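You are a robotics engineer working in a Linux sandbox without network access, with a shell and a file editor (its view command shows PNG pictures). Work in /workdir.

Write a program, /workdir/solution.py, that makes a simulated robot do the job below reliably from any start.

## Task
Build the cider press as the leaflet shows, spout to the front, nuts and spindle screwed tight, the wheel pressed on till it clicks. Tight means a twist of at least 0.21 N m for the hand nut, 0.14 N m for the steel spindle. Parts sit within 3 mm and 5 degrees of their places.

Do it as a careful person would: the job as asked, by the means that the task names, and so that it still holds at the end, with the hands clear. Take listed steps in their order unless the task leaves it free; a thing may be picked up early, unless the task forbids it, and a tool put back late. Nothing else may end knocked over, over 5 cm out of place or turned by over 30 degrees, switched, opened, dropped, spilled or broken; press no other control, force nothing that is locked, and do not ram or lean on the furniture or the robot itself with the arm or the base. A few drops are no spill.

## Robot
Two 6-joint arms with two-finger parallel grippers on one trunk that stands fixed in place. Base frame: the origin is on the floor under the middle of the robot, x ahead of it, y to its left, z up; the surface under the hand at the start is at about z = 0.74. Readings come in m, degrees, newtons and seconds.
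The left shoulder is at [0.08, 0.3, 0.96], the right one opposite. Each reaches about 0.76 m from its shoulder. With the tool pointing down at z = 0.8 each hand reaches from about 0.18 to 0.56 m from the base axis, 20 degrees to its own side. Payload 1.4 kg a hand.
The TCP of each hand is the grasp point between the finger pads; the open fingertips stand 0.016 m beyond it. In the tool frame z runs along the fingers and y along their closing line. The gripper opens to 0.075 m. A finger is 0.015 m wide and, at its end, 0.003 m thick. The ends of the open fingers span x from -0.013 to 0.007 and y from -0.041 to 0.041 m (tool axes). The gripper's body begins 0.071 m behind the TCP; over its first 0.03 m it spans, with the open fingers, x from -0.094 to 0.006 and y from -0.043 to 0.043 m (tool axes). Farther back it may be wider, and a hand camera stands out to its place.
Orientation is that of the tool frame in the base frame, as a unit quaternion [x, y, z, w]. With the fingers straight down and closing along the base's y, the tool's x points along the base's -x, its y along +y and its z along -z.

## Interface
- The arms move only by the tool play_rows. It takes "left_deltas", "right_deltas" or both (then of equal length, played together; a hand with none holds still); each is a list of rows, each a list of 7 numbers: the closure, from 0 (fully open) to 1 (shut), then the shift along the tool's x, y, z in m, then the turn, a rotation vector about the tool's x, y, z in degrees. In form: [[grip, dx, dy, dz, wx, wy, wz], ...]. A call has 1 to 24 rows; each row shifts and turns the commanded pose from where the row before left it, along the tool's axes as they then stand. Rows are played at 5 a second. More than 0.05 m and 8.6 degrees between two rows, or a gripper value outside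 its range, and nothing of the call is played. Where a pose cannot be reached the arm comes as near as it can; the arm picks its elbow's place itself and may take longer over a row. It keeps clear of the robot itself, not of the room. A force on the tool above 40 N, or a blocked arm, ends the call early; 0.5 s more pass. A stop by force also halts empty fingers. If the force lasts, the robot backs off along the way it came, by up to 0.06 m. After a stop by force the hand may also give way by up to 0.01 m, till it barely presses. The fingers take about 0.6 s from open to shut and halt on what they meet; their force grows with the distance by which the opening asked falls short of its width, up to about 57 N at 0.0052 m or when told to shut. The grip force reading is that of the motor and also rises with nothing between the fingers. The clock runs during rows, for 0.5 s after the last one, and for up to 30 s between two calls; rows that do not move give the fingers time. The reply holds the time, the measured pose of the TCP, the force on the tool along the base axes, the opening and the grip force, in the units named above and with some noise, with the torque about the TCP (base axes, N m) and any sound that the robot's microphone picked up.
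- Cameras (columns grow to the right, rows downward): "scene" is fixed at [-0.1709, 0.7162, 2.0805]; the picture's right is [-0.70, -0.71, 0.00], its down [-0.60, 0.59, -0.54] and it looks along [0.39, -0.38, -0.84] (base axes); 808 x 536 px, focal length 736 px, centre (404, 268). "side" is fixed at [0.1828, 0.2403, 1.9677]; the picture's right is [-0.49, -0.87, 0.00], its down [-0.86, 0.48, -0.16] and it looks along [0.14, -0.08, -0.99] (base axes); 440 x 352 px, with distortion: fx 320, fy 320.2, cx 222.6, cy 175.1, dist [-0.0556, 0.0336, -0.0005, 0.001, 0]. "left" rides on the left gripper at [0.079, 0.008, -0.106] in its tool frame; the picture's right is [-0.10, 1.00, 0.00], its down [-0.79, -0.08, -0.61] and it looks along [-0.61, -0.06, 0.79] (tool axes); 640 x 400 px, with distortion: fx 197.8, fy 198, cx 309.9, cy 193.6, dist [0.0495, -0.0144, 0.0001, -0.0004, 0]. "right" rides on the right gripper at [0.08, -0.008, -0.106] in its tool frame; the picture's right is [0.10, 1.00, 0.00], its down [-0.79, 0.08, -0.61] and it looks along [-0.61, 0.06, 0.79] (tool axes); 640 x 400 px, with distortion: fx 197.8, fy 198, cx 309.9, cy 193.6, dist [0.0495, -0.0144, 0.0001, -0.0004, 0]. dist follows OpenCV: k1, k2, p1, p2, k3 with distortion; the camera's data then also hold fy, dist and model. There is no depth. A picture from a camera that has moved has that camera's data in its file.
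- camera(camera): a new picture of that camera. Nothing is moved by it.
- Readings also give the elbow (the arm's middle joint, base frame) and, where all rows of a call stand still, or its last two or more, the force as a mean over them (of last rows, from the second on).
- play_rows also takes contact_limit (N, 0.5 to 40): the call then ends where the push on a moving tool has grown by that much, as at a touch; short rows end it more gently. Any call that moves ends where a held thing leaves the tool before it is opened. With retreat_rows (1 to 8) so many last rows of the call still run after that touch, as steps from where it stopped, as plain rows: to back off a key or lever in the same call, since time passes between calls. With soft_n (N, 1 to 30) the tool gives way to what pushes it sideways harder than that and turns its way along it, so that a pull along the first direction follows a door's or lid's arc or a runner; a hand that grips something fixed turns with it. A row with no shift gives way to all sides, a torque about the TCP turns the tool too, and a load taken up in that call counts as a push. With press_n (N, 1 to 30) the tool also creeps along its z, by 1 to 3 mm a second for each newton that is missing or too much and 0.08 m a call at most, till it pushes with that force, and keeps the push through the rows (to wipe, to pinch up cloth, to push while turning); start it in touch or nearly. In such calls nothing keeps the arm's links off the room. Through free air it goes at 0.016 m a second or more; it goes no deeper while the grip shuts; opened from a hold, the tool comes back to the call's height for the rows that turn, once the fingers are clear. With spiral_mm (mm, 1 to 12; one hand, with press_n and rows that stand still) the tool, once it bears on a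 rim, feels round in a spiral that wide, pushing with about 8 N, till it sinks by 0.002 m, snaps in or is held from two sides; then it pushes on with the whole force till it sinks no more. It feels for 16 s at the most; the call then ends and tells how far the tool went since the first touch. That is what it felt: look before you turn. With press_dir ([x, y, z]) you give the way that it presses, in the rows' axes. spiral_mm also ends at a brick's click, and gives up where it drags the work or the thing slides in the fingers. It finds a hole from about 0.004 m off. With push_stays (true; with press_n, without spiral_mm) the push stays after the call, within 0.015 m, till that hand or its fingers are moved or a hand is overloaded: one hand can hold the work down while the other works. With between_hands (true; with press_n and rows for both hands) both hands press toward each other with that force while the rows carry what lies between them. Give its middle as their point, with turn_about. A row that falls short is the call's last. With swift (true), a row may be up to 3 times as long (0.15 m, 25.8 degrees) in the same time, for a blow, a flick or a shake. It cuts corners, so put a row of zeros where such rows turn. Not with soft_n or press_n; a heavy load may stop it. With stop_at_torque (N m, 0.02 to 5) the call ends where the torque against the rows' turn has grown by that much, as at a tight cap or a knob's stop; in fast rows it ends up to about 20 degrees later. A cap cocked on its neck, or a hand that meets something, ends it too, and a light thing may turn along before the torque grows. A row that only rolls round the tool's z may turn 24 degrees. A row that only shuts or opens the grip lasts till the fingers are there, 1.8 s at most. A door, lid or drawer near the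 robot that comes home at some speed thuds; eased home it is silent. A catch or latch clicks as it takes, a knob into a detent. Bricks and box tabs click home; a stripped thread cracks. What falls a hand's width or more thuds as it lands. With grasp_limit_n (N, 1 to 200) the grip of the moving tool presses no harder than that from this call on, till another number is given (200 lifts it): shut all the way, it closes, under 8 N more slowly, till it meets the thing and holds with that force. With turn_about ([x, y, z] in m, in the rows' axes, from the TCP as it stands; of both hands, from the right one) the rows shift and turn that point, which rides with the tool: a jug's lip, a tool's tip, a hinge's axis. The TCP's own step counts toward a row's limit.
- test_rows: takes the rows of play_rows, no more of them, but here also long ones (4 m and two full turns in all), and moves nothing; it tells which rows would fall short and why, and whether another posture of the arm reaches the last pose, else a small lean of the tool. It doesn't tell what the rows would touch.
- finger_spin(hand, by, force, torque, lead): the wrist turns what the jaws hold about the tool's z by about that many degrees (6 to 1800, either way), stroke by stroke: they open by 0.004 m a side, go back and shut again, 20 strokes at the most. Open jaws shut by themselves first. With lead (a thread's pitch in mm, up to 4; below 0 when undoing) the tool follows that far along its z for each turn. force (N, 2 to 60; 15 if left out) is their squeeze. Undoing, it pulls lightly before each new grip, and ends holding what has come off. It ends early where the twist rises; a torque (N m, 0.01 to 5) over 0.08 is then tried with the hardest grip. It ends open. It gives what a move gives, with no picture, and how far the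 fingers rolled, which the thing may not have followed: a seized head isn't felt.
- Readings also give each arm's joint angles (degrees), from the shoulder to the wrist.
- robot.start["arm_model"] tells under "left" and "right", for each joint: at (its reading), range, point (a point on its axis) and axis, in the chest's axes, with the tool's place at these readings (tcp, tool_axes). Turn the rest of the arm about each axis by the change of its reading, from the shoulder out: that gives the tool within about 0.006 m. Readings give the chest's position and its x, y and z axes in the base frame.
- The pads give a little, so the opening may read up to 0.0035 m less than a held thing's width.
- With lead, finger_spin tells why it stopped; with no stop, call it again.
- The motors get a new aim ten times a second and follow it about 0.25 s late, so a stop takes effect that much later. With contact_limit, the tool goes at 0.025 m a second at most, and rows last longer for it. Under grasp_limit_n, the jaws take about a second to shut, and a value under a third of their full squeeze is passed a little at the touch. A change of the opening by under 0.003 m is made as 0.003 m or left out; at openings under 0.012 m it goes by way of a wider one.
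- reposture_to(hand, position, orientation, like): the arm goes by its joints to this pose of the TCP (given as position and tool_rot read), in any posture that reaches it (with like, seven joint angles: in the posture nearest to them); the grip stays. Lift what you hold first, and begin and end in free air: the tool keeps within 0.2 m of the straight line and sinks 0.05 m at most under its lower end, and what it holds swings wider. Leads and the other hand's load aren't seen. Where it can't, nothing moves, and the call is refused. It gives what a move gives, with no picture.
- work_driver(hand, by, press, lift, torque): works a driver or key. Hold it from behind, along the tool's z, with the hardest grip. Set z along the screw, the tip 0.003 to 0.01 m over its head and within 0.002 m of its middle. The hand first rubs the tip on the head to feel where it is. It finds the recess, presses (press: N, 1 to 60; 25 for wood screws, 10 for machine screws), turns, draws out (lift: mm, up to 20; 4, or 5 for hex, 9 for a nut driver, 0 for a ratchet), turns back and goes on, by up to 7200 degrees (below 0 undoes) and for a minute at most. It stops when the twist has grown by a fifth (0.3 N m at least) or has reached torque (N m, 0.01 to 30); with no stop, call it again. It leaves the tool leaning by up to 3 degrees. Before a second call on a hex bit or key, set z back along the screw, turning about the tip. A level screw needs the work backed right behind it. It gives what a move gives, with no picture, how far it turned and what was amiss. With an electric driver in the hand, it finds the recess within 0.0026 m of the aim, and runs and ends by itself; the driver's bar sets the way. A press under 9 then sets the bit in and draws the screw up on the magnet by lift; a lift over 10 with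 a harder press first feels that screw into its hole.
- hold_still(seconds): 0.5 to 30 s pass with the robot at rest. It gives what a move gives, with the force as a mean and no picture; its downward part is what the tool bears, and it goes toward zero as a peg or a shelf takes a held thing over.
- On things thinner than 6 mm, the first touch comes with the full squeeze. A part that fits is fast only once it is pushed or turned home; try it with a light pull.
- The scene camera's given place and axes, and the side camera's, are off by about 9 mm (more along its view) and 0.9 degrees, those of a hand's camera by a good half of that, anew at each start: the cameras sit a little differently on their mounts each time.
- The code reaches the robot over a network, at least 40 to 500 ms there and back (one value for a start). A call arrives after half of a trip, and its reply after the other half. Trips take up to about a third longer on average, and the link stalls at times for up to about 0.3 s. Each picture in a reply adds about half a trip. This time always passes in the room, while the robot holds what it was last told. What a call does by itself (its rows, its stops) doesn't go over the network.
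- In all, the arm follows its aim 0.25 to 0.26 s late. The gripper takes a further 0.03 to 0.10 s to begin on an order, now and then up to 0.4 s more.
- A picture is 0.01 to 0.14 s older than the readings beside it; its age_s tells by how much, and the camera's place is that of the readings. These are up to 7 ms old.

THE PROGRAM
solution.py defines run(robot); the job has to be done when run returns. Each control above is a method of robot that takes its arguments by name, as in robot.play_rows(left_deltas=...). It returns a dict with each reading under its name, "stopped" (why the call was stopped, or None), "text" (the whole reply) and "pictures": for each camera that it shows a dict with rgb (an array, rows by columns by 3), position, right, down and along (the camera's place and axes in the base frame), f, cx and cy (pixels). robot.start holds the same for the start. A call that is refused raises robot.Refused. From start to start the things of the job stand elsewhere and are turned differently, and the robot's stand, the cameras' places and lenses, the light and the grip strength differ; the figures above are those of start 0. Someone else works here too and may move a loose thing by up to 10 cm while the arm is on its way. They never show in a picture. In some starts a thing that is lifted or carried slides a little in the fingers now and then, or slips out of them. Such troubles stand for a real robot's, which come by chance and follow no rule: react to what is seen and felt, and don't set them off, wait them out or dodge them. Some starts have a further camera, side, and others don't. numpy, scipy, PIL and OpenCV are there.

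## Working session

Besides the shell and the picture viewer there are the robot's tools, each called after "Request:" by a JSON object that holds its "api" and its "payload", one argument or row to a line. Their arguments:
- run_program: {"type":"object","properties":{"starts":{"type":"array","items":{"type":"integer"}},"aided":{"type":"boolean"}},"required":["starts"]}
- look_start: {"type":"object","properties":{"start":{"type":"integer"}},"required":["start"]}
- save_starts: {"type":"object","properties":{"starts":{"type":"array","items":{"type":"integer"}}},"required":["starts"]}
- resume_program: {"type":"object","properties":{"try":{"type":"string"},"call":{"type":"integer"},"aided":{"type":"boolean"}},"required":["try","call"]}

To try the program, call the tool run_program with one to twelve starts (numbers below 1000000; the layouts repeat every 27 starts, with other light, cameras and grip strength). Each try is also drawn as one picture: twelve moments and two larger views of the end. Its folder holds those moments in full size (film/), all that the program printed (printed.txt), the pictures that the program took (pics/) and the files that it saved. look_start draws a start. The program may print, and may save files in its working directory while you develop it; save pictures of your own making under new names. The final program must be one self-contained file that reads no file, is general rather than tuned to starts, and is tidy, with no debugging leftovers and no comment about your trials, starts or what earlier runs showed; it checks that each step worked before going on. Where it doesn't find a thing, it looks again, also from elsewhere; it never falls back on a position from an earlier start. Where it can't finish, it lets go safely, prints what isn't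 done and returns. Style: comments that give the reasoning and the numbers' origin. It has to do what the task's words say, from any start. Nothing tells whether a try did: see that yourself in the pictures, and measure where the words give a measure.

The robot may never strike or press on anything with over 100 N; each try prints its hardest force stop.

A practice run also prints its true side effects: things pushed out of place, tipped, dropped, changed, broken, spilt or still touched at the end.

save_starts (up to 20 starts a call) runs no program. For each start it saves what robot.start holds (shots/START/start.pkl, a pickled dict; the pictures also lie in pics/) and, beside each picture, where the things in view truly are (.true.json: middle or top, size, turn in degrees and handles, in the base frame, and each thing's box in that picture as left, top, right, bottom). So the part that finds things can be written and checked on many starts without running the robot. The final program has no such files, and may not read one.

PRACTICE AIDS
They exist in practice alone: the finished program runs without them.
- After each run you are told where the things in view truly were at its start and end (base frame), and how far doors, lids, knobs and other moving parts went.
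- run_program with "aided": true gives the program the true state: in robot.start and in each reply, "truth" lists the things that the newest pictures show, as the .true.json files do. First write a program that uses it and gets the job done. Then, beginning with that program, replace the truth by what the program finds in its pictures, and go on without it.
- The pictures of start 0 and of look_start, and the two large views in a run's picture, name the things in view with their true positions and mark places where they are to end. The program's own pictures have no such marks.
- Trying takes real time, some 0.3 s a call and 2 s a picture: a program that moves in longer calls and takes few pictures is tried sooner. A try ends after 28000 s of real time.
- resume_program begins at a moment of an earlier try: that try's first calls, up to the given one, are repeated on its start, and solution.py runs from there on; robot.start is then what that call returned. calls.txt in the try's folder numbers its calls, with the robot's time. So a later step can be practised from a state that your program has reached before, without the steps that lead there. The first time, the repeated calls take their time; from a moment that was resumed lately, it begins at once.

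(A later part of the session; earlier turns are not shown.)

```bash
cd /workdir/dev; cat src/70_routes.py src/75_holds.py src/80_survey.py
```

```text
# --------------------------------------------------------------------------------------
# Keeping clear: of the table, the things, the other arm and the robot's own stand.
# --------------------------------------------------------------------------------------

STAND_FRONT = 0.13


def clearance(arm, joints, opening, scene, extra=0.0, carried=None):
    """For each posture the least free room, as a share of the room wanted there; under 0 is a collision.

    The room wanted grows from 1.5 mm at the fingertips, which the camera watches, to 9 mm at the rest of
    the arm, and is at least `extra`.  `carried` is a shape with its pose in the tool's axes.
    """
    fingers = finger_points(round(opening / MM))
    cloud = np.zeros((0, 3)) if carried is None else apply(carried[1], carried[0].cloud)
    radii = np.r_[BALLS[:, 4] * MM, fingers[:, 3], np.zeros(len(cloud))]
    wanted = np.r_[np.full(len(BALLS), 9 * MM), 1.5 * MM + 1.2 * fingers[:, 3], np.full(len(cloud), 2 * MM)]
    on_hand = np.r_[BALLS[:, 0] == 6, np.ones(len(radii) - len(BALLS), bool)]
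    shares = []
    for chunk in np.array_split(np.arange(len(joints)), 1 + len(joints) // 120):
        links = arm.links(joints[chunk])
        points = np.concatenate([balls_at(links), apply(links[-1], np.vstack([fingers[:, :3], cloud]))], 1)
        room = np.maximum(wanted, np.broadcast_to(extra, len(joints))[chunk, None])
        gaps = np.where(on_hand, np.minimum(points[..., 2] - arm.floor, points[..., 0] - STAND_FRONT), 1)
        for upper in np.flatnonzero(BALLS[:, 0] == 1):
            gaps = np.minimum(gaps, np.where(on_hand, size(points - points[:, [upper]]) - radii[upper], 1))
        flat, within = points.reshape(-1, 3), (radii + 2.5 * room).ravel()
        for shape, pose in scene:
            close = np.flatnonzero(((flat - apply(pose, shape.middle)) ** 2).sum(1) < (shape.radius + within) ** 2)
            if len(close):
                found = shape.distances(apply(inverse(pose), flat[close]), within[close])
                gaps.ravel()[close] = np.minimum(gaps.ravel()[close], found)
        shares.append(np.minimum((gaps - radii) / room, 2.5).min(1))
    return np.concatenate(shares)


def leaning(place, heading, tilt, roll=0.0):
    """A tool that leans from straight down toward a heading; with roll 0 its camera is underneath."""
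    return moved(turn_z(heading) @ turn_y(180 - tilt) @ turn_z(roll), place)


def heading_to(hand, place):
    return np.degrees(np.arctan2(*(place - shoulder(hand)[:3, 3])[..., 1::-1].T))


def travel(one, other):
    """Rough measure of the way between two postures, in tens of degrees of a large joint."""
    return size((one - other) * [1, 1, 1, 0.5, 0.5, 0.35]) / 10


def route(arm, goal, scene, opening, spare, rng):
    """Postures that lead to the goal with some room to spare, less only near the two ends.  None if there are none."""
    carried = arm.cargo()
    ends = np.array([arm.joints, goal])
    tools = arm.tool(ends)
    least = np.minimum(clearance(arm, ends, opening, scene, carried=carried) - 0.1, 0.9)

    def is_free(one, other):
        joints = np.linspace(one, other, 4 + int(7 * travel(one, other)))
        steps = to_step((inverse(tools)[:, None] @ arm.tool(joints)).reshape(-1, 4, 4))
        away = (size(steps[:, :3]) + 0.002 * size(steps[:, 3:])).reshape(2, -1)
        needed = np.minimum(least[:, None] + 15 * np.maximum(away - 0.02, 0), 0.9).min(0)
        extra = spare * np.minimum(away.min(0) / 0.06, 1)
        return all((clearance(arm, joints[k::3], opening, scene, extra[k::3], carried) > needed[k::3]).all()
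                   for k in range(3))

    stops = []
    for tool in tools:
        inward = -unit((tool[:3, 3] - shoulder(arm.hand)[:3, 3]) * [1, 1, 0])
        for way in (inward, -tool[:3, 2], np.array([-1.0, 0, 0])):
            stops += [moved(tool, up * UP + back * way) for up, back in
                      ((0.05, 0), (0.13, 0), (0.02, 0.07), (0.07, 0.06), (0.16, 0.08), (0.04, 0.16), (0.22, 0.15))
                      if back or way is inward]
        stops += [moved(tool, 0.035 * turn_z(heading)[:3, 0] + 0.008 * UP) for heading in range(0, 360, 45)]
    blend = ends[0] + rng.random((30, 1)) * (ends[1] - ends[0])
    raised = blend + rng.normal([0, -22, 8, 0, 0, 0], [8, 14, 18, 18, 12, 12], (30, 6))
    nodes = np.vstack([arm.joints_to(np.array(stops)), raised])
    nodes = nodes[np.isfinite(strain(nodes))]
    nodes = np.vstack([ends, nodes[clearance(arm, nodes, opening, scene, spare / 2, carried) > 0.9]])
    # Shortest way first; a leg is checked only when it is about to be used.
    queue, before = [(0.0, 0.0, 0, 0)], {}
    for _ in range(1500):
        if not queue:
            break
        _, cost, node, last = heapq.heappop(queue)
        if node in before or (node and not is_free(nodes[last], nodes[node])):
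            continue
        before[node] = last
        if node == 1:
            path = [1]
            while before[path[-1]]:
                path.append(before[path[-1]])
            return nodes[path[::-1]]
        for k in set(range(len(nodes))) - set(before):
            further = cost + travel(nodes[node], nodes[k]) + 0.5
            heapq.heappush(queue, (further + 2 * travel(nodes[k], goal), further, k, node))
    return None


def viewpoint(arm, target, distance, scene, rng, unlike=(), extra=0.025):
    """A free posture from which the camera sees the target unhidden, unlike the given postures if it can be."""
    count = 500
    # The fingers hide the lower half of the picture; its free part lies round this ray in the tool's axes.
    rays = unit(np.c_[np.full(count, -0.2), rng.uniform(-0.35, 0.35, count), np.ones(count)])
    ahead = arm.mount[:3, 3] + rays * distance * rng.uniform(0.85, 1.2, (count, 1))
    tools = leaning(target, heading_to(arm.hand, target) + rng.uniform(-70, 70, count), rng.uniform(-15, 65, count),
                    rng.uniform(-95, 95, count)) @ shift(*-ahead.T)
    joints = arm.joints_to(tools)
    cost = strain(joints) + 0.1 * travel(joints, arm.joints) + 0.02 * lean_of(tools @ turn_x(180))
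    for seen in unlike:
        cost = cost + 4 * np.exp(-travel(joints, seen) / 3)
    best = np.argsort(cost)[:min(np.isfinite(cost).sum(), 120)]
    if len(best):
        for k in best[clearance(arm, joints[best], WIDEST, scene, extra, arm.cargo()) > 1]:
            eye = arm.camera(joints[k])[:3, 3]
            sight = target - eye
            if first_hits(shift(*eye), unit(sight)[None], scene)[0][0] > size(sight) - 0.03:
                return joints[k]
    return None
# --------------------------------------------------------------------------------------
# Choosing how to hold a part.  Upright the tool reaches only 0.49 m, so it has to lean, and it
# can lean only about the closing line.  A hold must suit both ends of the part's way.
# --------------------------------------------------------------------------------------

# A hand comes in along its fingers from this far.
STANDOFF = 0.04
# A part is carried to this far above where it meets its seat.
ABOVE = 0.012
# Above this cost a way is cramped enough to be worth setting the part down for another hold.
AWKWARD = 7.0


@functools.cache
def holds_of(kind):
    """Every way to hold a kind of part: the grip of each, and the tool's pose in the part's frame."""
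    turns = (turn_y(np.arange(0, 360, 3))[:, None] @ turn_z(np.array([0, 180]))).reshape(-1, 4, 4)
    return np.repeat(kind.grips, len(turns)), np.concatenate([grip.pose @ turns @ shift(z=-grip.depth) for grip in kind.grips])


def lean_cost(tools):
    """The more a tool leans, the longer is the lever of a downward push on its soft wrist."""
    return 0.3 * (lean_of(tools @ turn_x(180)) / 45) ** 2


def effort(arm, kind, tools, grips, pose, rise, scene, enough=0.15):
    """Cost of each tool pose at a part that has this pose: coming in, backing off, shutting, and lifting by `rise`."""
    cost = lean_cost(tools) + [grip.cost / 2 for grip in grips]
    hardest, least = np.zeros(len(tools)), np.full(len(tools), np.inf)
    for back, up, shut in ((0, 0, False), (0, 0, True), (STANDOFF, 0, False), (0, rise, True),
                           (STANDOFF / 2, 0, False), (0, rise / 2, True)):
        left = np.flatnonzero(np.isfinite(hardest) & (least > enough))
        if not len(left):
            break
        joints = arm.joints_to(moved(tools[left] @ shift(z=-back), up * UP))
        hardest[left] = np.maximum(hardest[left], strain(joints))
        for grip in set(grips[left]):
            own = np.isfinite(hardest[left]) & (grips[left] == grip)
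            if own.any():
                room = clearance(arm, joints[own], grip.width if shut else grip.opening,
                                 scene + [(kind.shape, pose)] * (not shut))
                least[left[own]] = np.minimum(least[left[own]], room)
    cramped = 2 * np.maximum(1.6 - least, 0) ** 2 + 12 * np.maximum(0.6 - least, 0)
    return np.where(least > enough, cost + hardest + cramped, np.inf)


class Site:
    """A pose at which an arm takes or leaves a part, with the cost and the part's best turn for each hold."""

    def __init__(self, arm, kind, pose, rise, scene, chosen=None, turns=None):
        grips, holds = holds_of(kind)
        self.arm, self.pose, self.rise = arm, pose, rise
        tools = (pose @ (kind.alike if turns is None else turns))[:, None] @ holds
        # The calibration shifts the joints by a few degrees at most, so the plain model can sort out the rest.
        plain = joints_for(arm.hand, tools)
        worth = ((plain > LOW - 2) & (plain < HIGH + 2)).all(-1) & (plain[..., 2] > STRAIGHT + 0.1)
        turn, hold = np.nonzero(worth if chosen is None else worth & chosen)
        self.costs = np.full(worth.shape, np.inf)
        self.costs[turn, hold] = effort(arm, kind, tools[turn, hold], grips[hold], pose, rise, scene)
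        self.cost, self.turn = self.costs.min(0), self.costs.argmin(0)


class InHand:
    """Stands in for the site at which to take a part that is held already."""

    def __init__(self, thing):
        self.arm, kind = thing.holder, thing.kind
        steps = to_step((thing.pose @ kind.alike[:, None] @ holds_of(kind)[1]).reshape(-1, 4, 4))
        off = (size(steps[:, :3]) + 0.002 * size(steps[:, 3:])).reshape(kind.turns, -1).min(0)
        self.cost = np.where(off == off.min(), 0, np.inf)
# --------------------------------------------------------------------------------------
# Getting about, and getting to know the table.
# --------------------------------------------------------------------------------------

# High up and out to its own side, an arm is in nobody's way or view.
PARKED = {hand: np.array([52 * side, -8, 85, 55, 0, 0]) for hand, side in SIDE.items()}


def missing(thing):
    thing.lost = True
    return Trouble(f"the {thing.kind.name} is not where it was")


class Bench:
    def __init__(self, robot):
        self.arms = [Arm(robot, hand) for hand in SIDE]
        self.world = World(self.arms)
        self.rng = np.random.default_rng(0)
        # All that is taken for granted of the base: it stands somewhere within reach, about square to the robot.
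        self.base = self.world.add(BASE, shift(0.57, 0.05, TABLE_Z), (0.08, 0.14, 0.0001, 0.01, 0.01, 8))

    def look(self, arm):
        return self.world.look(arm)

    def obstacles(self, arm, without=()):
        return self.world.scene([arm.held, *without]) + self.world.other(arm).outline()

    def go(self, arm, joints, opening=None):
        """Go to a posture by a free way, and the more slowly the narrower that is."""
        arm.pin()
        opening = arm.opening if opening is None else opening
        width = max(opening, arm.width) if arm.held is None else arm.width
        for spare, pace in ((0.015, 1.0), (0.008, 0.6), (0.004, 0.35)):
            stops = route(arm, joints, self.obstacles(arm), width, spare, self.rng)
            if stops is not None:
                return arm.follow(stops, pace * (1.0 if arm.held is None else 0.7), opening=opening)
        raise Trouble(f"no free way was found for the {arm.hand} arm")

    def is_parked(self, arm):
        return travel(arm.joints, PARKED[arm.hand]) < 0.5

    def park(self, arm):
        if not self.is_parked(arm):
            self.go(arm, PARKED[arm.hand])

    def view(self, arm, target, distance, unlike=()):
        """A picture of a place, or None if this arm cannot see it."""
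        for farther in (1, 1.2, 1.45):
            joints = viewpoint(arm, np.asarray(target), distance * farther, self.obstacles(arm), self.rng, unlike)
            if joints is not None:
                self.go(arm, joints, WIDEST if arm.held is None else None)
                return Shot(arm, self.world.other(arm))
        return None

    def get_clear(self, arm):
        """After a mishap: open an empty hand and draw it back, then go straight up till there is room."""
        arm.pin(arm.read)
        tool = arm.tool()
        if arm.held is None and arm.opening == 0:
            arm.set_fingers(arm.width + 0.012)
        if arm.held is None and np.isfinite(strain(arm.joints_to(tool @ shift(z=-STANDOFF)))):
            arm.follow(arm.line(tool := tool @ shift(z=-STANDOFF)), 0.3)
        heights = np.arange(0.03, 0.14, 0.01)
        joints = arm.joints_to(moved(tool, heights[:, None] * UP))
        room = clearance(arm, joints, arm.width, self.obstacles(arm), 0.01, arm.cargo())
        room = np.where(np.isfinite(strain(joints)), np.minimum(room, 1), -np.inf)
        if np.isfinite(room.max()):
            arm.follow(arm.line(arm.tool(joints[room.argmax()])), 0.2, free=False)

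    def views_of(self, target, distance, seen):
        """Pictures of a place from ever new sides, by the nearer arm if it can.  `seen` gathers them."""
        for arm in sorted(self.arms, key=lambda arm: size(target - shoulder(arm.hand)[:3, 3]) + (arm.held is not None)):
            for _ in range(3):
                if size(target - shoulder(arm.hand)[:3, 3]) > 0.85 + distance / 2:
                    break
                self.park(self.world.other(arm))
                shot = self.view(arm, target, distance, [shot.joints for shot in seen if shot.arm is arm])
                if shot is None:
                    break
                self.world.absorb(shot)
                seen.append(shot)
                yield shot

    def confirm(self, thing, seen):
        """Whether close pictures show a thing where it is thought to be: one of them plainly, or two fairly."""
        margin = -0.1
        for _ in itertools.islice(self.views_of(thing.middle(), 0.18 + 0.6 * thing.kind.shape.radius, seen), 3):
            margin += min(thing.points / 30, 1) * (thing.match - thing.least - 0.15)
            if not -0.3 < margin < 0.05:
                break
        return margin >= 0.05

    def find(self, thing):
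        """Look for a thing: where it was, then round that place, then all over the table."""
        if thing.carrier() is not thing:
            self.find(thing.carrier())
        kind, before, on, last, shots = thing.kind, thing.pose, thing.on, thing.middle(), []
        group = [thing, *self.world.riders(thing)]
        if kind is RACK and len(group) > 1:
            kind = rack_with([scaled(inverse(before) @ each.pose, 1 / MM) for each in group[1:]], 1)
        self.world.loosen(thing, NUDGED)
        found = self.confirm(thing, shots)
        for middle, half in ((last, (0.14, 0.14)), (last, (0.2, 0.2)), self.whole_table()):
            if found:
                break
            self.world.put(thing, before, ASKEW, on=on)
            if middle is last:
                list(itertools.islice(self.views_of(last * [1, 1, 0] + TABLE_Z * UP, 0.2 + half[0], shots), 2))
            else:
                shots += [shot for arm in self.arms for shot in self.look_over(arm)]
            known = self.world.scene(group)
            for share, pose in Chart(shots, known, middle, half).likely(kind, kind.rests + kind.falls, known, self.rng)[:2]:
                if not found and share > thing.least:
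                    self.world.put(thing, pose, spread_of(pose))
                    found = self.confirm(thing, shots)
                    thing.seated &= not found
                self.report("find %s %.2f %s tilt %.0f %s" % (kind.name, share, thing.middle().round(3), lean_of(pose), found), thing, None, self.arms[0])
        for each in group:
            each.misses = 0
        if not found:
            self.world.put(thing, before, ASKEW, on=on)
            raise Trouble(f"the {kind.name} was not found")
        thing.lost = False

    def calibrate(self, arm):
        """Learn an arm's errors from the fixed base, seen in postures as unlike as can be."""
        # The base is still bare, so a picture counts only if it shows nearly all the edges that it should.
        shots, good, usual, self.base.least = [], 0, self.base.least, 0.72
        for _ in range(14):
            target = self.base.pose[:3, 3] + self.rng.normal(0, 0.03 if good else 0.06, 3) * [1, 1, 0]
            shot = self.view(arm, target, 0.43 if good < 2 else 0.38, [shot.joints for shot in shots])
            if shot is not None:
                shots.append(shot)
                if good >= 3 or self.world.steer(shot, self.base):
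                    self.world.absorb(shot)
                    good += self.base.confirmed()
            if good == 5:
                self.base.least = usual
                return shots
        raise Trouble(f"the {arm.hand} camera did not find the base")

    def whole_table(self):
        """Middle and half sizes of the stretch of table round the base that an arm could reach."""
        return self.base.pose[:3, 3] - (0.03, 0, 0), (0.26, 0.64)

    def look_over(self, arm):
        """Pictures of the arm's own half of the table, each so far ahead of the base and to the side of it."""
        shots = []
        self.park(self.world.other(arm))
        for ahead, aside in ((-0.17, 0.05), (-0.13, 0.27), (0.1, 0.25), (0.05, 0.47), (-0.13, 0.47)):
            shot = self.view(arm, self.base.pose[:3, 3] + [ahead, aside * SIDE[arm.hand], 0], 0.37)
            if shot is not None:
                self.world.absorb(shot)
                shots.append(shot)
        return shots

    def add(self, kind, pose):
        if kind is FULL_RACK:
            rack = self.world.add(RACK, pose, SEEN_FROM_AFAR)
            for slot in RACK_SLOTS:
                self.world.add(STAVE, pose @ scaled(slot, MM), SEATED, on=rack)
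        else:
            self.world.add(kind, pose, spread_of(pose))

    def table_outline(self):
        """What is surely table: all that lies between the things.  The spindle may have rolled over the edge."""
        corners = [apply(thing.pose, thing.kind.shape.corners) for thing in self.world.things if thing.kind is not SPINDLE]
        return ConvexHull(np.vstack(corners)[:, :2]).equations

    def survey(self):
        shots = []
        for arm in self.arms:
            # Back and up is free: the arm came from there, and the rods stand farther out.
            arm.pin(moved(arm.read, (-0.04, 0, 0.11)))
        for arm in self.arms:
            self.park(self.world.other(arm))
            shots += self.calibrate(arm) + self.look_over(arm)
        self.world.anchor(self.base)
        # Steel is grey like the table and known only by edges, so it is sought when the rest can be left out.
        for kinds in ((FULL_RACK, BEAM, HOOP, RING, RAM, WHEEL, CUP, NUT, NUT), (PAN,), (SPINDLE,)):
            chart = Chart(shots, self.world.scene(), *self.whole_table())
            for kind in kinds:
                share, pose = chart.likely(kind, kind.rests, self.world.scene(), self.rng)[0]
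                self.add(kind, pose)
                # True finds have shares of about 0.7 to 0.95, false ones up to 0.6.
                self.world.things[-1].lost = share < 0.7 and kind not in (FULL_RACK, CUP)
                self.report("%s %.2f" % (kind.name, share), None, None, self.arms[0])
            for shot in shots:
                self.world.absorb(shot)
        for thing in self.world.things:
            thing.misses = 0
        for arm in self.arms:
            arm.floor = TABLE_Z
        self.table = self.table_outline()
```

```bash
cd /workdir/dev; cat src/85_handling.py src/88_screwing.py
```

```text
# --------------------------------------------------------------------------------------
# Taking parts and setting them into their seats.
# --------------------------------------------------------------------------------------

# The narrowest lead-ins take about a millimetre.
AIM = 0.0008


class Seat:
    """A part's place on another thing, in mm.

    The two first meet when the part is `entry` over that place.  From `free` over it the part is guided
    well enough to slide home by its weight.  There it can shift by `play` and lean by `sway` degrees.
    A part that `spins` fits in any turn.
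    """

    def __init__(self, kind, on, pose, entry, free=0, play=0.4, sway=0.3, spins=False, thread=None):
        self.kind, self.on, self.relative = kind, on, scaled(pose, MM)
        self.entry, self.free, self.play, self.sway = entry * MM, free * MM, play * MM, sway
        self.spins, self.thread = spins, thread
        self.turns = turn_z(np.arange(ROUND) * 360 / ROUND) if spins else kind.alike
        self.rise = self.entry - self.free + ABOVE
        # The part that is meant for it, and the turn in which that goes in.
        self.thing, self.turn = None, np.eye(4)
        self.done, self.failures = False, 0

    def pose(self, height=0.0):
        return moved(self.on.pose @ self.relative @ self.turn, height * UP)

    def site(self, arm, scene):
        firm = np.array([not grip.in_passing for grip in holds_of(self.kind)[0]])
        return Site(arm, self.kind, self.pose(self.free), self.rise, scene, firm, self.turns)

    def misfit(self, thing):
        """The step from the seat to the thing, in the turn in which it is nearest."""
        steps = to_step(inverse(self.pose() @ self.turns) @ thing.place())
        return steps[size(steps[:, 3:]).argmin()]

    def has(self, thing):
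        """Whether a thing has passed the seat's mouth."""
        off = self.misfit(thing)
        return off[2] < (self.free + min(self.entry, 0.016)) / 2 and size(off[:2]) < 0.004 + self.play \
            and size(off[3:5]) < 12

    def fits(self, thing):
        """Whether a thing is home, as far as a picture tells: to about 2 mm and 2.5 degrees."""
        off = self.misfit(thing)
        return self.has(thing) and off[2] < 0.0022 and size(off[3:5]) < 2.5 + 1.5 * self.sway


class Handler(Bench):
    def look_at_held(self, thing, slide=1.0):
        """See how a thing sits between the fingers.  It may have slid, so the search widens till it is found."""
        self.world.loosen(thing, slide * GRIPPED)
        shot = self.look(thing.holder)
        for wider in (3, 6):
            if thing.points > 20 and thing.match < thing.least + 0.15:
                self.world.loosen(thing, wider * GRIPPED)
                self.world.absorb(shot, thing)
        if thing.holder.is_empty():
            raise Trouble(f"the {thing.kind.name} has slipped out of the fingers")

    def reach_for(self, thing, arm, grip, hold):
        """Bring the open fingers round a thing, looking on the way.  `hold` is the tool's pose in its frame."""

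        def tool(back):
            return thing.place() @ hold @ shift(z=-back)

        if thing.holder is None:
            self.park(self.world.other(arm))
        self.go(arm, arm.joints_to(tool(STANDOFF)), grip.opening)
        if thing.holder is None and not thing.seated:
            self.world.loosen(thing.carrier(), NUDGED)
        for back in (STANDOFF, 0.02, 0):
            if back < STANDOFF:
                arm.follow(arm.line(tool(back)), 0.5)
                arm.settle(tool(back), 0.0012)
            self.look(arm)
            if not thing.confirmed() and thing.points > (20 if back == STANDOFF else 30):
                raise missing(thing)
        arm.settle(tool(0), AIM)
        arm.grip = grip

    def shut_on(self, thing, arm, force=200):
        arm.set_fingers(0, grasp_limit_n=force)
        if arm.is_empty() or not -0.0045 < arm.width - arm.grip.width < 0.0035:
            thing.lost = thing.holder is None
            raise Trouble(f"the fingers closed to {arm.width / MM:.0f} mm on the {thing.kind.name}")

    def take(self, thing, site, hold):
        """Grip a thing in the given way, lift it, and see how it sits between the fingers."""
        arm, giver, kind = site.arm, thing.holder, thing.kind
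        if giver is arm:
            return
        grips, holds = holds_of(kind)
        grip, turn = grips[hold], kind.alike[site.turn[hold]]
        self.reach_for(thing, arm, grip, turn @ holds[hold])
        self.shut_on(thing, arm)
        # The pads bring the gripped faces square to the closing line and to its middle.
        faces = inverse(arm.tool()) @ thing.place() @ turn @ grip.pose
        square = from_step(np.r_[0, 0, 0, np.degrees(np.cross(faces[:3, 1], [0, np.sign(faces[1, 1]), 0]))])
        faces = moved(square @ moved(faces, -faces[:3, 3]), faces[:3, 3] * [1, 0, 1])
        self.world.put(thing, faces @ inverse(turn @ grip.pose), GRIPPED, holder=arm)
        thing.seated = False
        if giver is None:
            arm.follow(arm.line(moved(arm.tool(), site.rise * UP)), 0.3, free=False)
        else:
            self.back_off(giver)
        # A stave's foot is hard to tell from the rack behind it.
        if kind is not STAVE:
            self.look_at_held(thing, 0)

    def back_off(self, arm):
        arm.set_fingers(arm.grip.opening)
        arm.follow(arm.line(arm.tool() @ shift(z=-STANDOFF)), 0.5)

    def carry_to(self, thing, seat):
        """Carry a held thing to above its seat, in the best of the turns in which it fits there."""
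        arm, kind = thing.holder, thing.kind
        tools = seat.pose(seat.free) @ seat.turns @ inverse(thing.pose)
        self.park(self.world.other(arm))
        costs = effort(arm, kind, tools, np.repeat(arm.grip, len(tools)), seat.pose(seat.free), seat.rise,
                       self.obstacles(arm), -0.2)
        if not np.isfinite(costs.min()):
            raise Trouble(f"the {kind.name} cannot be brought to its place as it is held")
        seat.turn = seat.turn @ seat.turns[costs.argmin()]
        self.go(arm, arm.joints_to(moved(tools[costs.argmin()], seat.rise * UP)))

    def hover(self, thing, entry):
        """Bring a held thing to where the shoulder alone will lower it to this pose, till a picture shows it there."""
        arm = thing.holder
        for attempt in range(6):
            self.look_at_held(thing, attempt == 0)
            foot = thing.pose[:3, 3]
            tool = arm.raised(entry() @ inverse(thing.pose), foot, 0.0055)
            if not arm.settle(tool, AIM, foot, 0.0022, lenience=1 + 0.12 * attempt):
                return

    def enter(self, thing, seat):
        """One try to lower a held thing into its seat."""
        arm = thing.holder

        def way(side, aside, lean, height):
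            return seat.pose(height) @ shift(side * aside) @ turn_y(side * lean)

        # The ends of a slot have no lead-in.  So a stave goes in by one corner and then slides to that end:
        # the far one, where the wrist's give takes it anyway, unless leaning that way overstretches the arm.
        side = np.sign((thing.place()[:3, 3] - arm.links()[3][:3, 3]) @ seat.pose()[:3, 0]) * (thing.kind is STAVE)
        side = min((side, -side), key=lambda choice: (choice != side) * 0.6 + strain(
            arm.joints_to(way(choice, -0.002, 2.5, seat.entry + 0.005) @ inverse(thing.pose))))
        self.hover(thing, lambda: way(side, -0.002, 2.5, seat.entry - 0.001))
        self.report("hover", thing, seat)
        if not np.isfinite(strain(arm.joints_to(seat.pose(seat.free) @ inverse(thing.pose)))):
            raise Trouble(f"the {thing.kind.name} cannot be brought to its place as it is held")
        dip = seat.pose(seat.entry - 0.001)[2, 3] - thing.place()[2, 3]
        stops = [arm.raised(arm.tool(), thing.pose[:3, 3], dip)]
        stops += [way(side, 0.0007, 2, seat.entry - 0.004) @ inverse(thing.pose)] * abs(int(side))
        stops += [seat.pose(seat.free) @ inverse(thing.pose)]
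        for start, stop in zip([arm.tool()] + stops, stops):
            # A joint that is turned back at once overshoots, so the way goes on from where the thing has got to.
            if arm.tool()[2, 3] > stop[2, 3] - 0.002:
                arm.follow(arm.line(stop, start), 0.08 + 2 * size((stop - start)[:3, 3]), free=False)
            self.report("down", thing, seat)

    def is_in(self, thing, seat):
        """Look whether a held thing has passed the mouth of its seat.  Touching the pan may have shifted that."""
        if seat.on.kind in (PAN, RING):
            self.world.loosen(self.world.all_of(PAN)[0], CREEP)
        self.look_at_held(thing, 0.5)
        self.report("look", thing, seat)
        return seat.has(thing)

    def coax(self, thing):
        """Rub a thing that has caught round in a widening spiral with a light push, so that it finds its way in."""
        arm, turns = thing.holder, np.linspace(0, 1, 21)[1:]
        radii = 0.0022 * np.minimum(np.minimum(2.5 * turns, 1), 8 * (1 - turns))
        tools = moved(arm.tool(), turn_z(900 * turns)[:, :3, 0] * radii[:, None] - 0.003 * turns[:, None] * UP)
        arm.follow(arm.joints_to(tools), 0.05, free=False, press=1.5)
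        arm.push([0.7, 0])

    def insert(self, thing, seat):
        """Get a held thing into its seat.  Where it catches, coax it; failing that, lift it and aim anew."""
        arm = thing.holder
        for _ in range(6):
            self.enter(thing, seat)
            if self.is_in(thing, seat):
                return
            self.coax(thing)
            if self.is_in(thing, seat):
                return
            rise = max(seat.entry + 0.007 - seat.misfit(thing)[2], 0.004)
            arm.follow(arm.line(moved(arm.tool(), rise * UP)), 0.15, free=False)
            arm.pin()
        raise Trouble(f"the {thing.kind.name} did not go into its seat")

    def off_axis(self, pose):
        return (pose - self.base.pose)[:3, 3] * [1, 1, 0]

    def centre(self, thing, seat):
        """Bring a held thing onto the axis of the press, within the play of its seat, just short of resting there."""
        arm = thing.holder
        for attempt in range(5):
            off = seat.misfit(thing)
            if size(self.off_axis(thing.place())) < 0.0007 + 0.00015 * attempt and off[2] < seat.free + 0.002:
                return
            home = thing.place() @ inverse(from_step(off))
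            goal = moved(home, seat.free * UP - self.off_axis(home))
            arm.settle(goal @ inverse(thing.pose), 0.0005, thing.pose[:3, 3], 0.0015, 2, free=False)
            self.is_in(thing, seat)

    def press_home(self, thing):
        """Push ever harder till a click is heard.  Push fits take up to 25 N, and the joints' friction about 5."""
        arm = thing.holder
        joints, force = arm.joints, 0
        while not any(sound in arm.sounds for sound in ("snap", "click")) and force < 36:
            force += 4
            arm.push([force - 2, force, force], joints=joints)
            self.report("press %d" % force, thing, None)
        arm.push([*np.linspace(force, 0, 6), 0], joints=joints)
        if not any(sound in arm.sounds for sound in ("snap", "click")):
            raise Trouble(f"the {thing.kind.name} did not click")

    def let_go(self, thing, seat):
        """Open the hand, draw it back, and see that the thing sits as it should."""
        arm = thing.holder
        # Like turns cannot be told apart, so the part's frame may as well be that of its seat.
        seat.turn = seat.turn @ turn_z(yaw_of(inverse(seat.pose()) @ thing.place())) if seat.spins else np.eye(4)
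        self.world.put(thing, seat.pose(), ASKEW, on=seat.on)
        self.back_off(arm)
        for _ in itertools.chain([self.look(arm)], itertools.islice(self.views_of(thing.middle(), 0.25, []), 3)):
            self.report("left", thing, seat, arm)
            if thing.confirmed() and seat.fits(thing):
                play, twist = seat.play + 0.0002, 90 if seat.spins else 1.5
                self.world.tie(thing, seat.on, seat.misfit(thing), (play, play, 0.0005, seat.sway, seat.sway, twist))
                thing.seated = True
                return
            self.world.loosen(thing, ASKEW)
        raise Trouble(f"the {thing.kind.name} sits askew") if thing.confirmed() else missing(thing)
# --------------------------------------------------------------------------------------
# Screwing.  An upright tool does not reach the threads, so the leaning hand swings round them.
# --------------------------------------------------------------------------------------

# A grip of 25 N slips at about 0.5 N m, so a stroke that runs into the seat does no harm.
RUNNING_GRIP = 25
# How far a part on its thread may be off what a stroke should have made of it.
STROKE = (0.0001, 0.0001, 0.0004, 0.1, 0.1, 3)


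class Thread:
    """Pitch, and height on the base at which the part comes to bear, in mm; the twist that is asked for in N m."""

    def __init__(self, pitch, home, tight):
        self.pitch, self.home = pitch * MM, home * MM
        # The joints' friction alone reads as up to 0.1 N m, and the twist should hold with half to spare.
        self.reading = 1.5 * tight + 0.12


class Screwer(Fetcher):
    def best_stroke(self, thing, travel, whim):
        """The arm, hold and length for strokes that can go on till the part has sunk by `travel`."""
        kind, (grips, holds), strokes = thing.kind, holds_of(thing.kind), []
        for arm in self.arms:
            site = Site(arm, kind, moved(thing.pose, -travel * UP), travel, self.world.scene([thing]), grips == grips[0])
            costs = site.costs + self.rng.uniform(0, whim, site.costs.shape)
            # A stroke ends on a like turn of the part, so that the next grip meets two flats again.
            for count in range(1, 1 + kind.turns * 135 // 360):
                costs = np.maximum(site.costs, np.roll(costs, 1, 0))
                turn, hold = np.unravel_index(costs.argmin(), costs.shape)
                length = count * 360 / kind.turns
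                strokes.append((costs.min() + 200 / length, arm, kind.alike[turn] @ holds[hold], length))
        cost, arm, hold, length = min(strokes, key=lambda stroke: stroke[0])
        if not np.isfinite(cost):
            raise NoWay(f"no hand can turn the {kind.name}")
        return arm, hold, length

    def screw(self, thing, thread, whim):
        """Turn a part down its thread, and on till it is tight."""

        def to_go():
            return (inverse(self.base.pose) @ thing.pose)[2, 3] - thread.home

        def arc(start, end):
            yaws = np.linspace(start, end, 2 + int(abs(end - start) / 7))[1:]
            return arm.joints_to(thing.pose @ turn_z(-yaws) @ shift(z=-thread.pitch * yaws / 360 * (end > start)) @ hold)

        arm, hold, length = self.best_stroke(thing, max(to_go(), 0.001), whim)
        self.reach_for(thing, arm, thing.kind.grips[0], hold)
        lead, first = thread.pitch * length / 360, thing.pose
        self.report("strokes %s %d tilt %d" % (arm.hand, length, lean_of(hold @ turn_x(180))), thing, None, arm)
        for stroke in range(int(max(to_go(), 0) / lead + 900 / length)):
            # A picture tells the height to about 0.5 mm.  Near the seat the twist is felt every few degrees.
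            near, turned, twist = to_go() < lead + 0.0006, 0, 0
            # The part lags the hand a little.  Every stroke ends at the same place, so that this does not add up.
            end = length + yaw_of(inverse(first) @ thing.pose)
            self.shut_on(thing, arm, 200 if near else RUNNING_GRIP)
            while turned < end and twist < thread.reading:
                further = min(turned + (end if not near else 10 if twist < 0.1 else 5), end)
                arm.follow(arc(turned, further), free=False, press=1.5 * (stroke < 3))
                turned, twist = further, arm.reply[arm.hand + "_torque"][2]
                self.report("turn %d %.1f %.2f %.1f" % (stroke, turned, twist, to_go() / MM), thing, None, arm)
            if twist >= thread.reading:
                arm.push([0, 0])
                thing.pose = thing.pose @ turn_z(-turned) @ shift(z=-thread.pitch * turned / 360)
                self.back_off(arm)
                self.world.loosen(thing, STROKE)
                self.look(arm)
                if to_go() > 0.002:
                    raise Trouble(f"the {thing.kind.name} sticks {to_go() / MM:.0f} mm above its seat")
                return
            arm.set_fingers(arm.grip.opening)
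            thing.pose = thing.pose @ turn_z(length - end) @ shift(z=-lead)
            arm.follow(arc(length, 0))
            arm.pin()
            self.world.loosen(thing, STROKE)
            self.look(arm)
            arm.settle(thing.pose @ hold, 0.0015, tries=2)
        raise Trouble(f"the {thing.kind.name} did not get tight")
```

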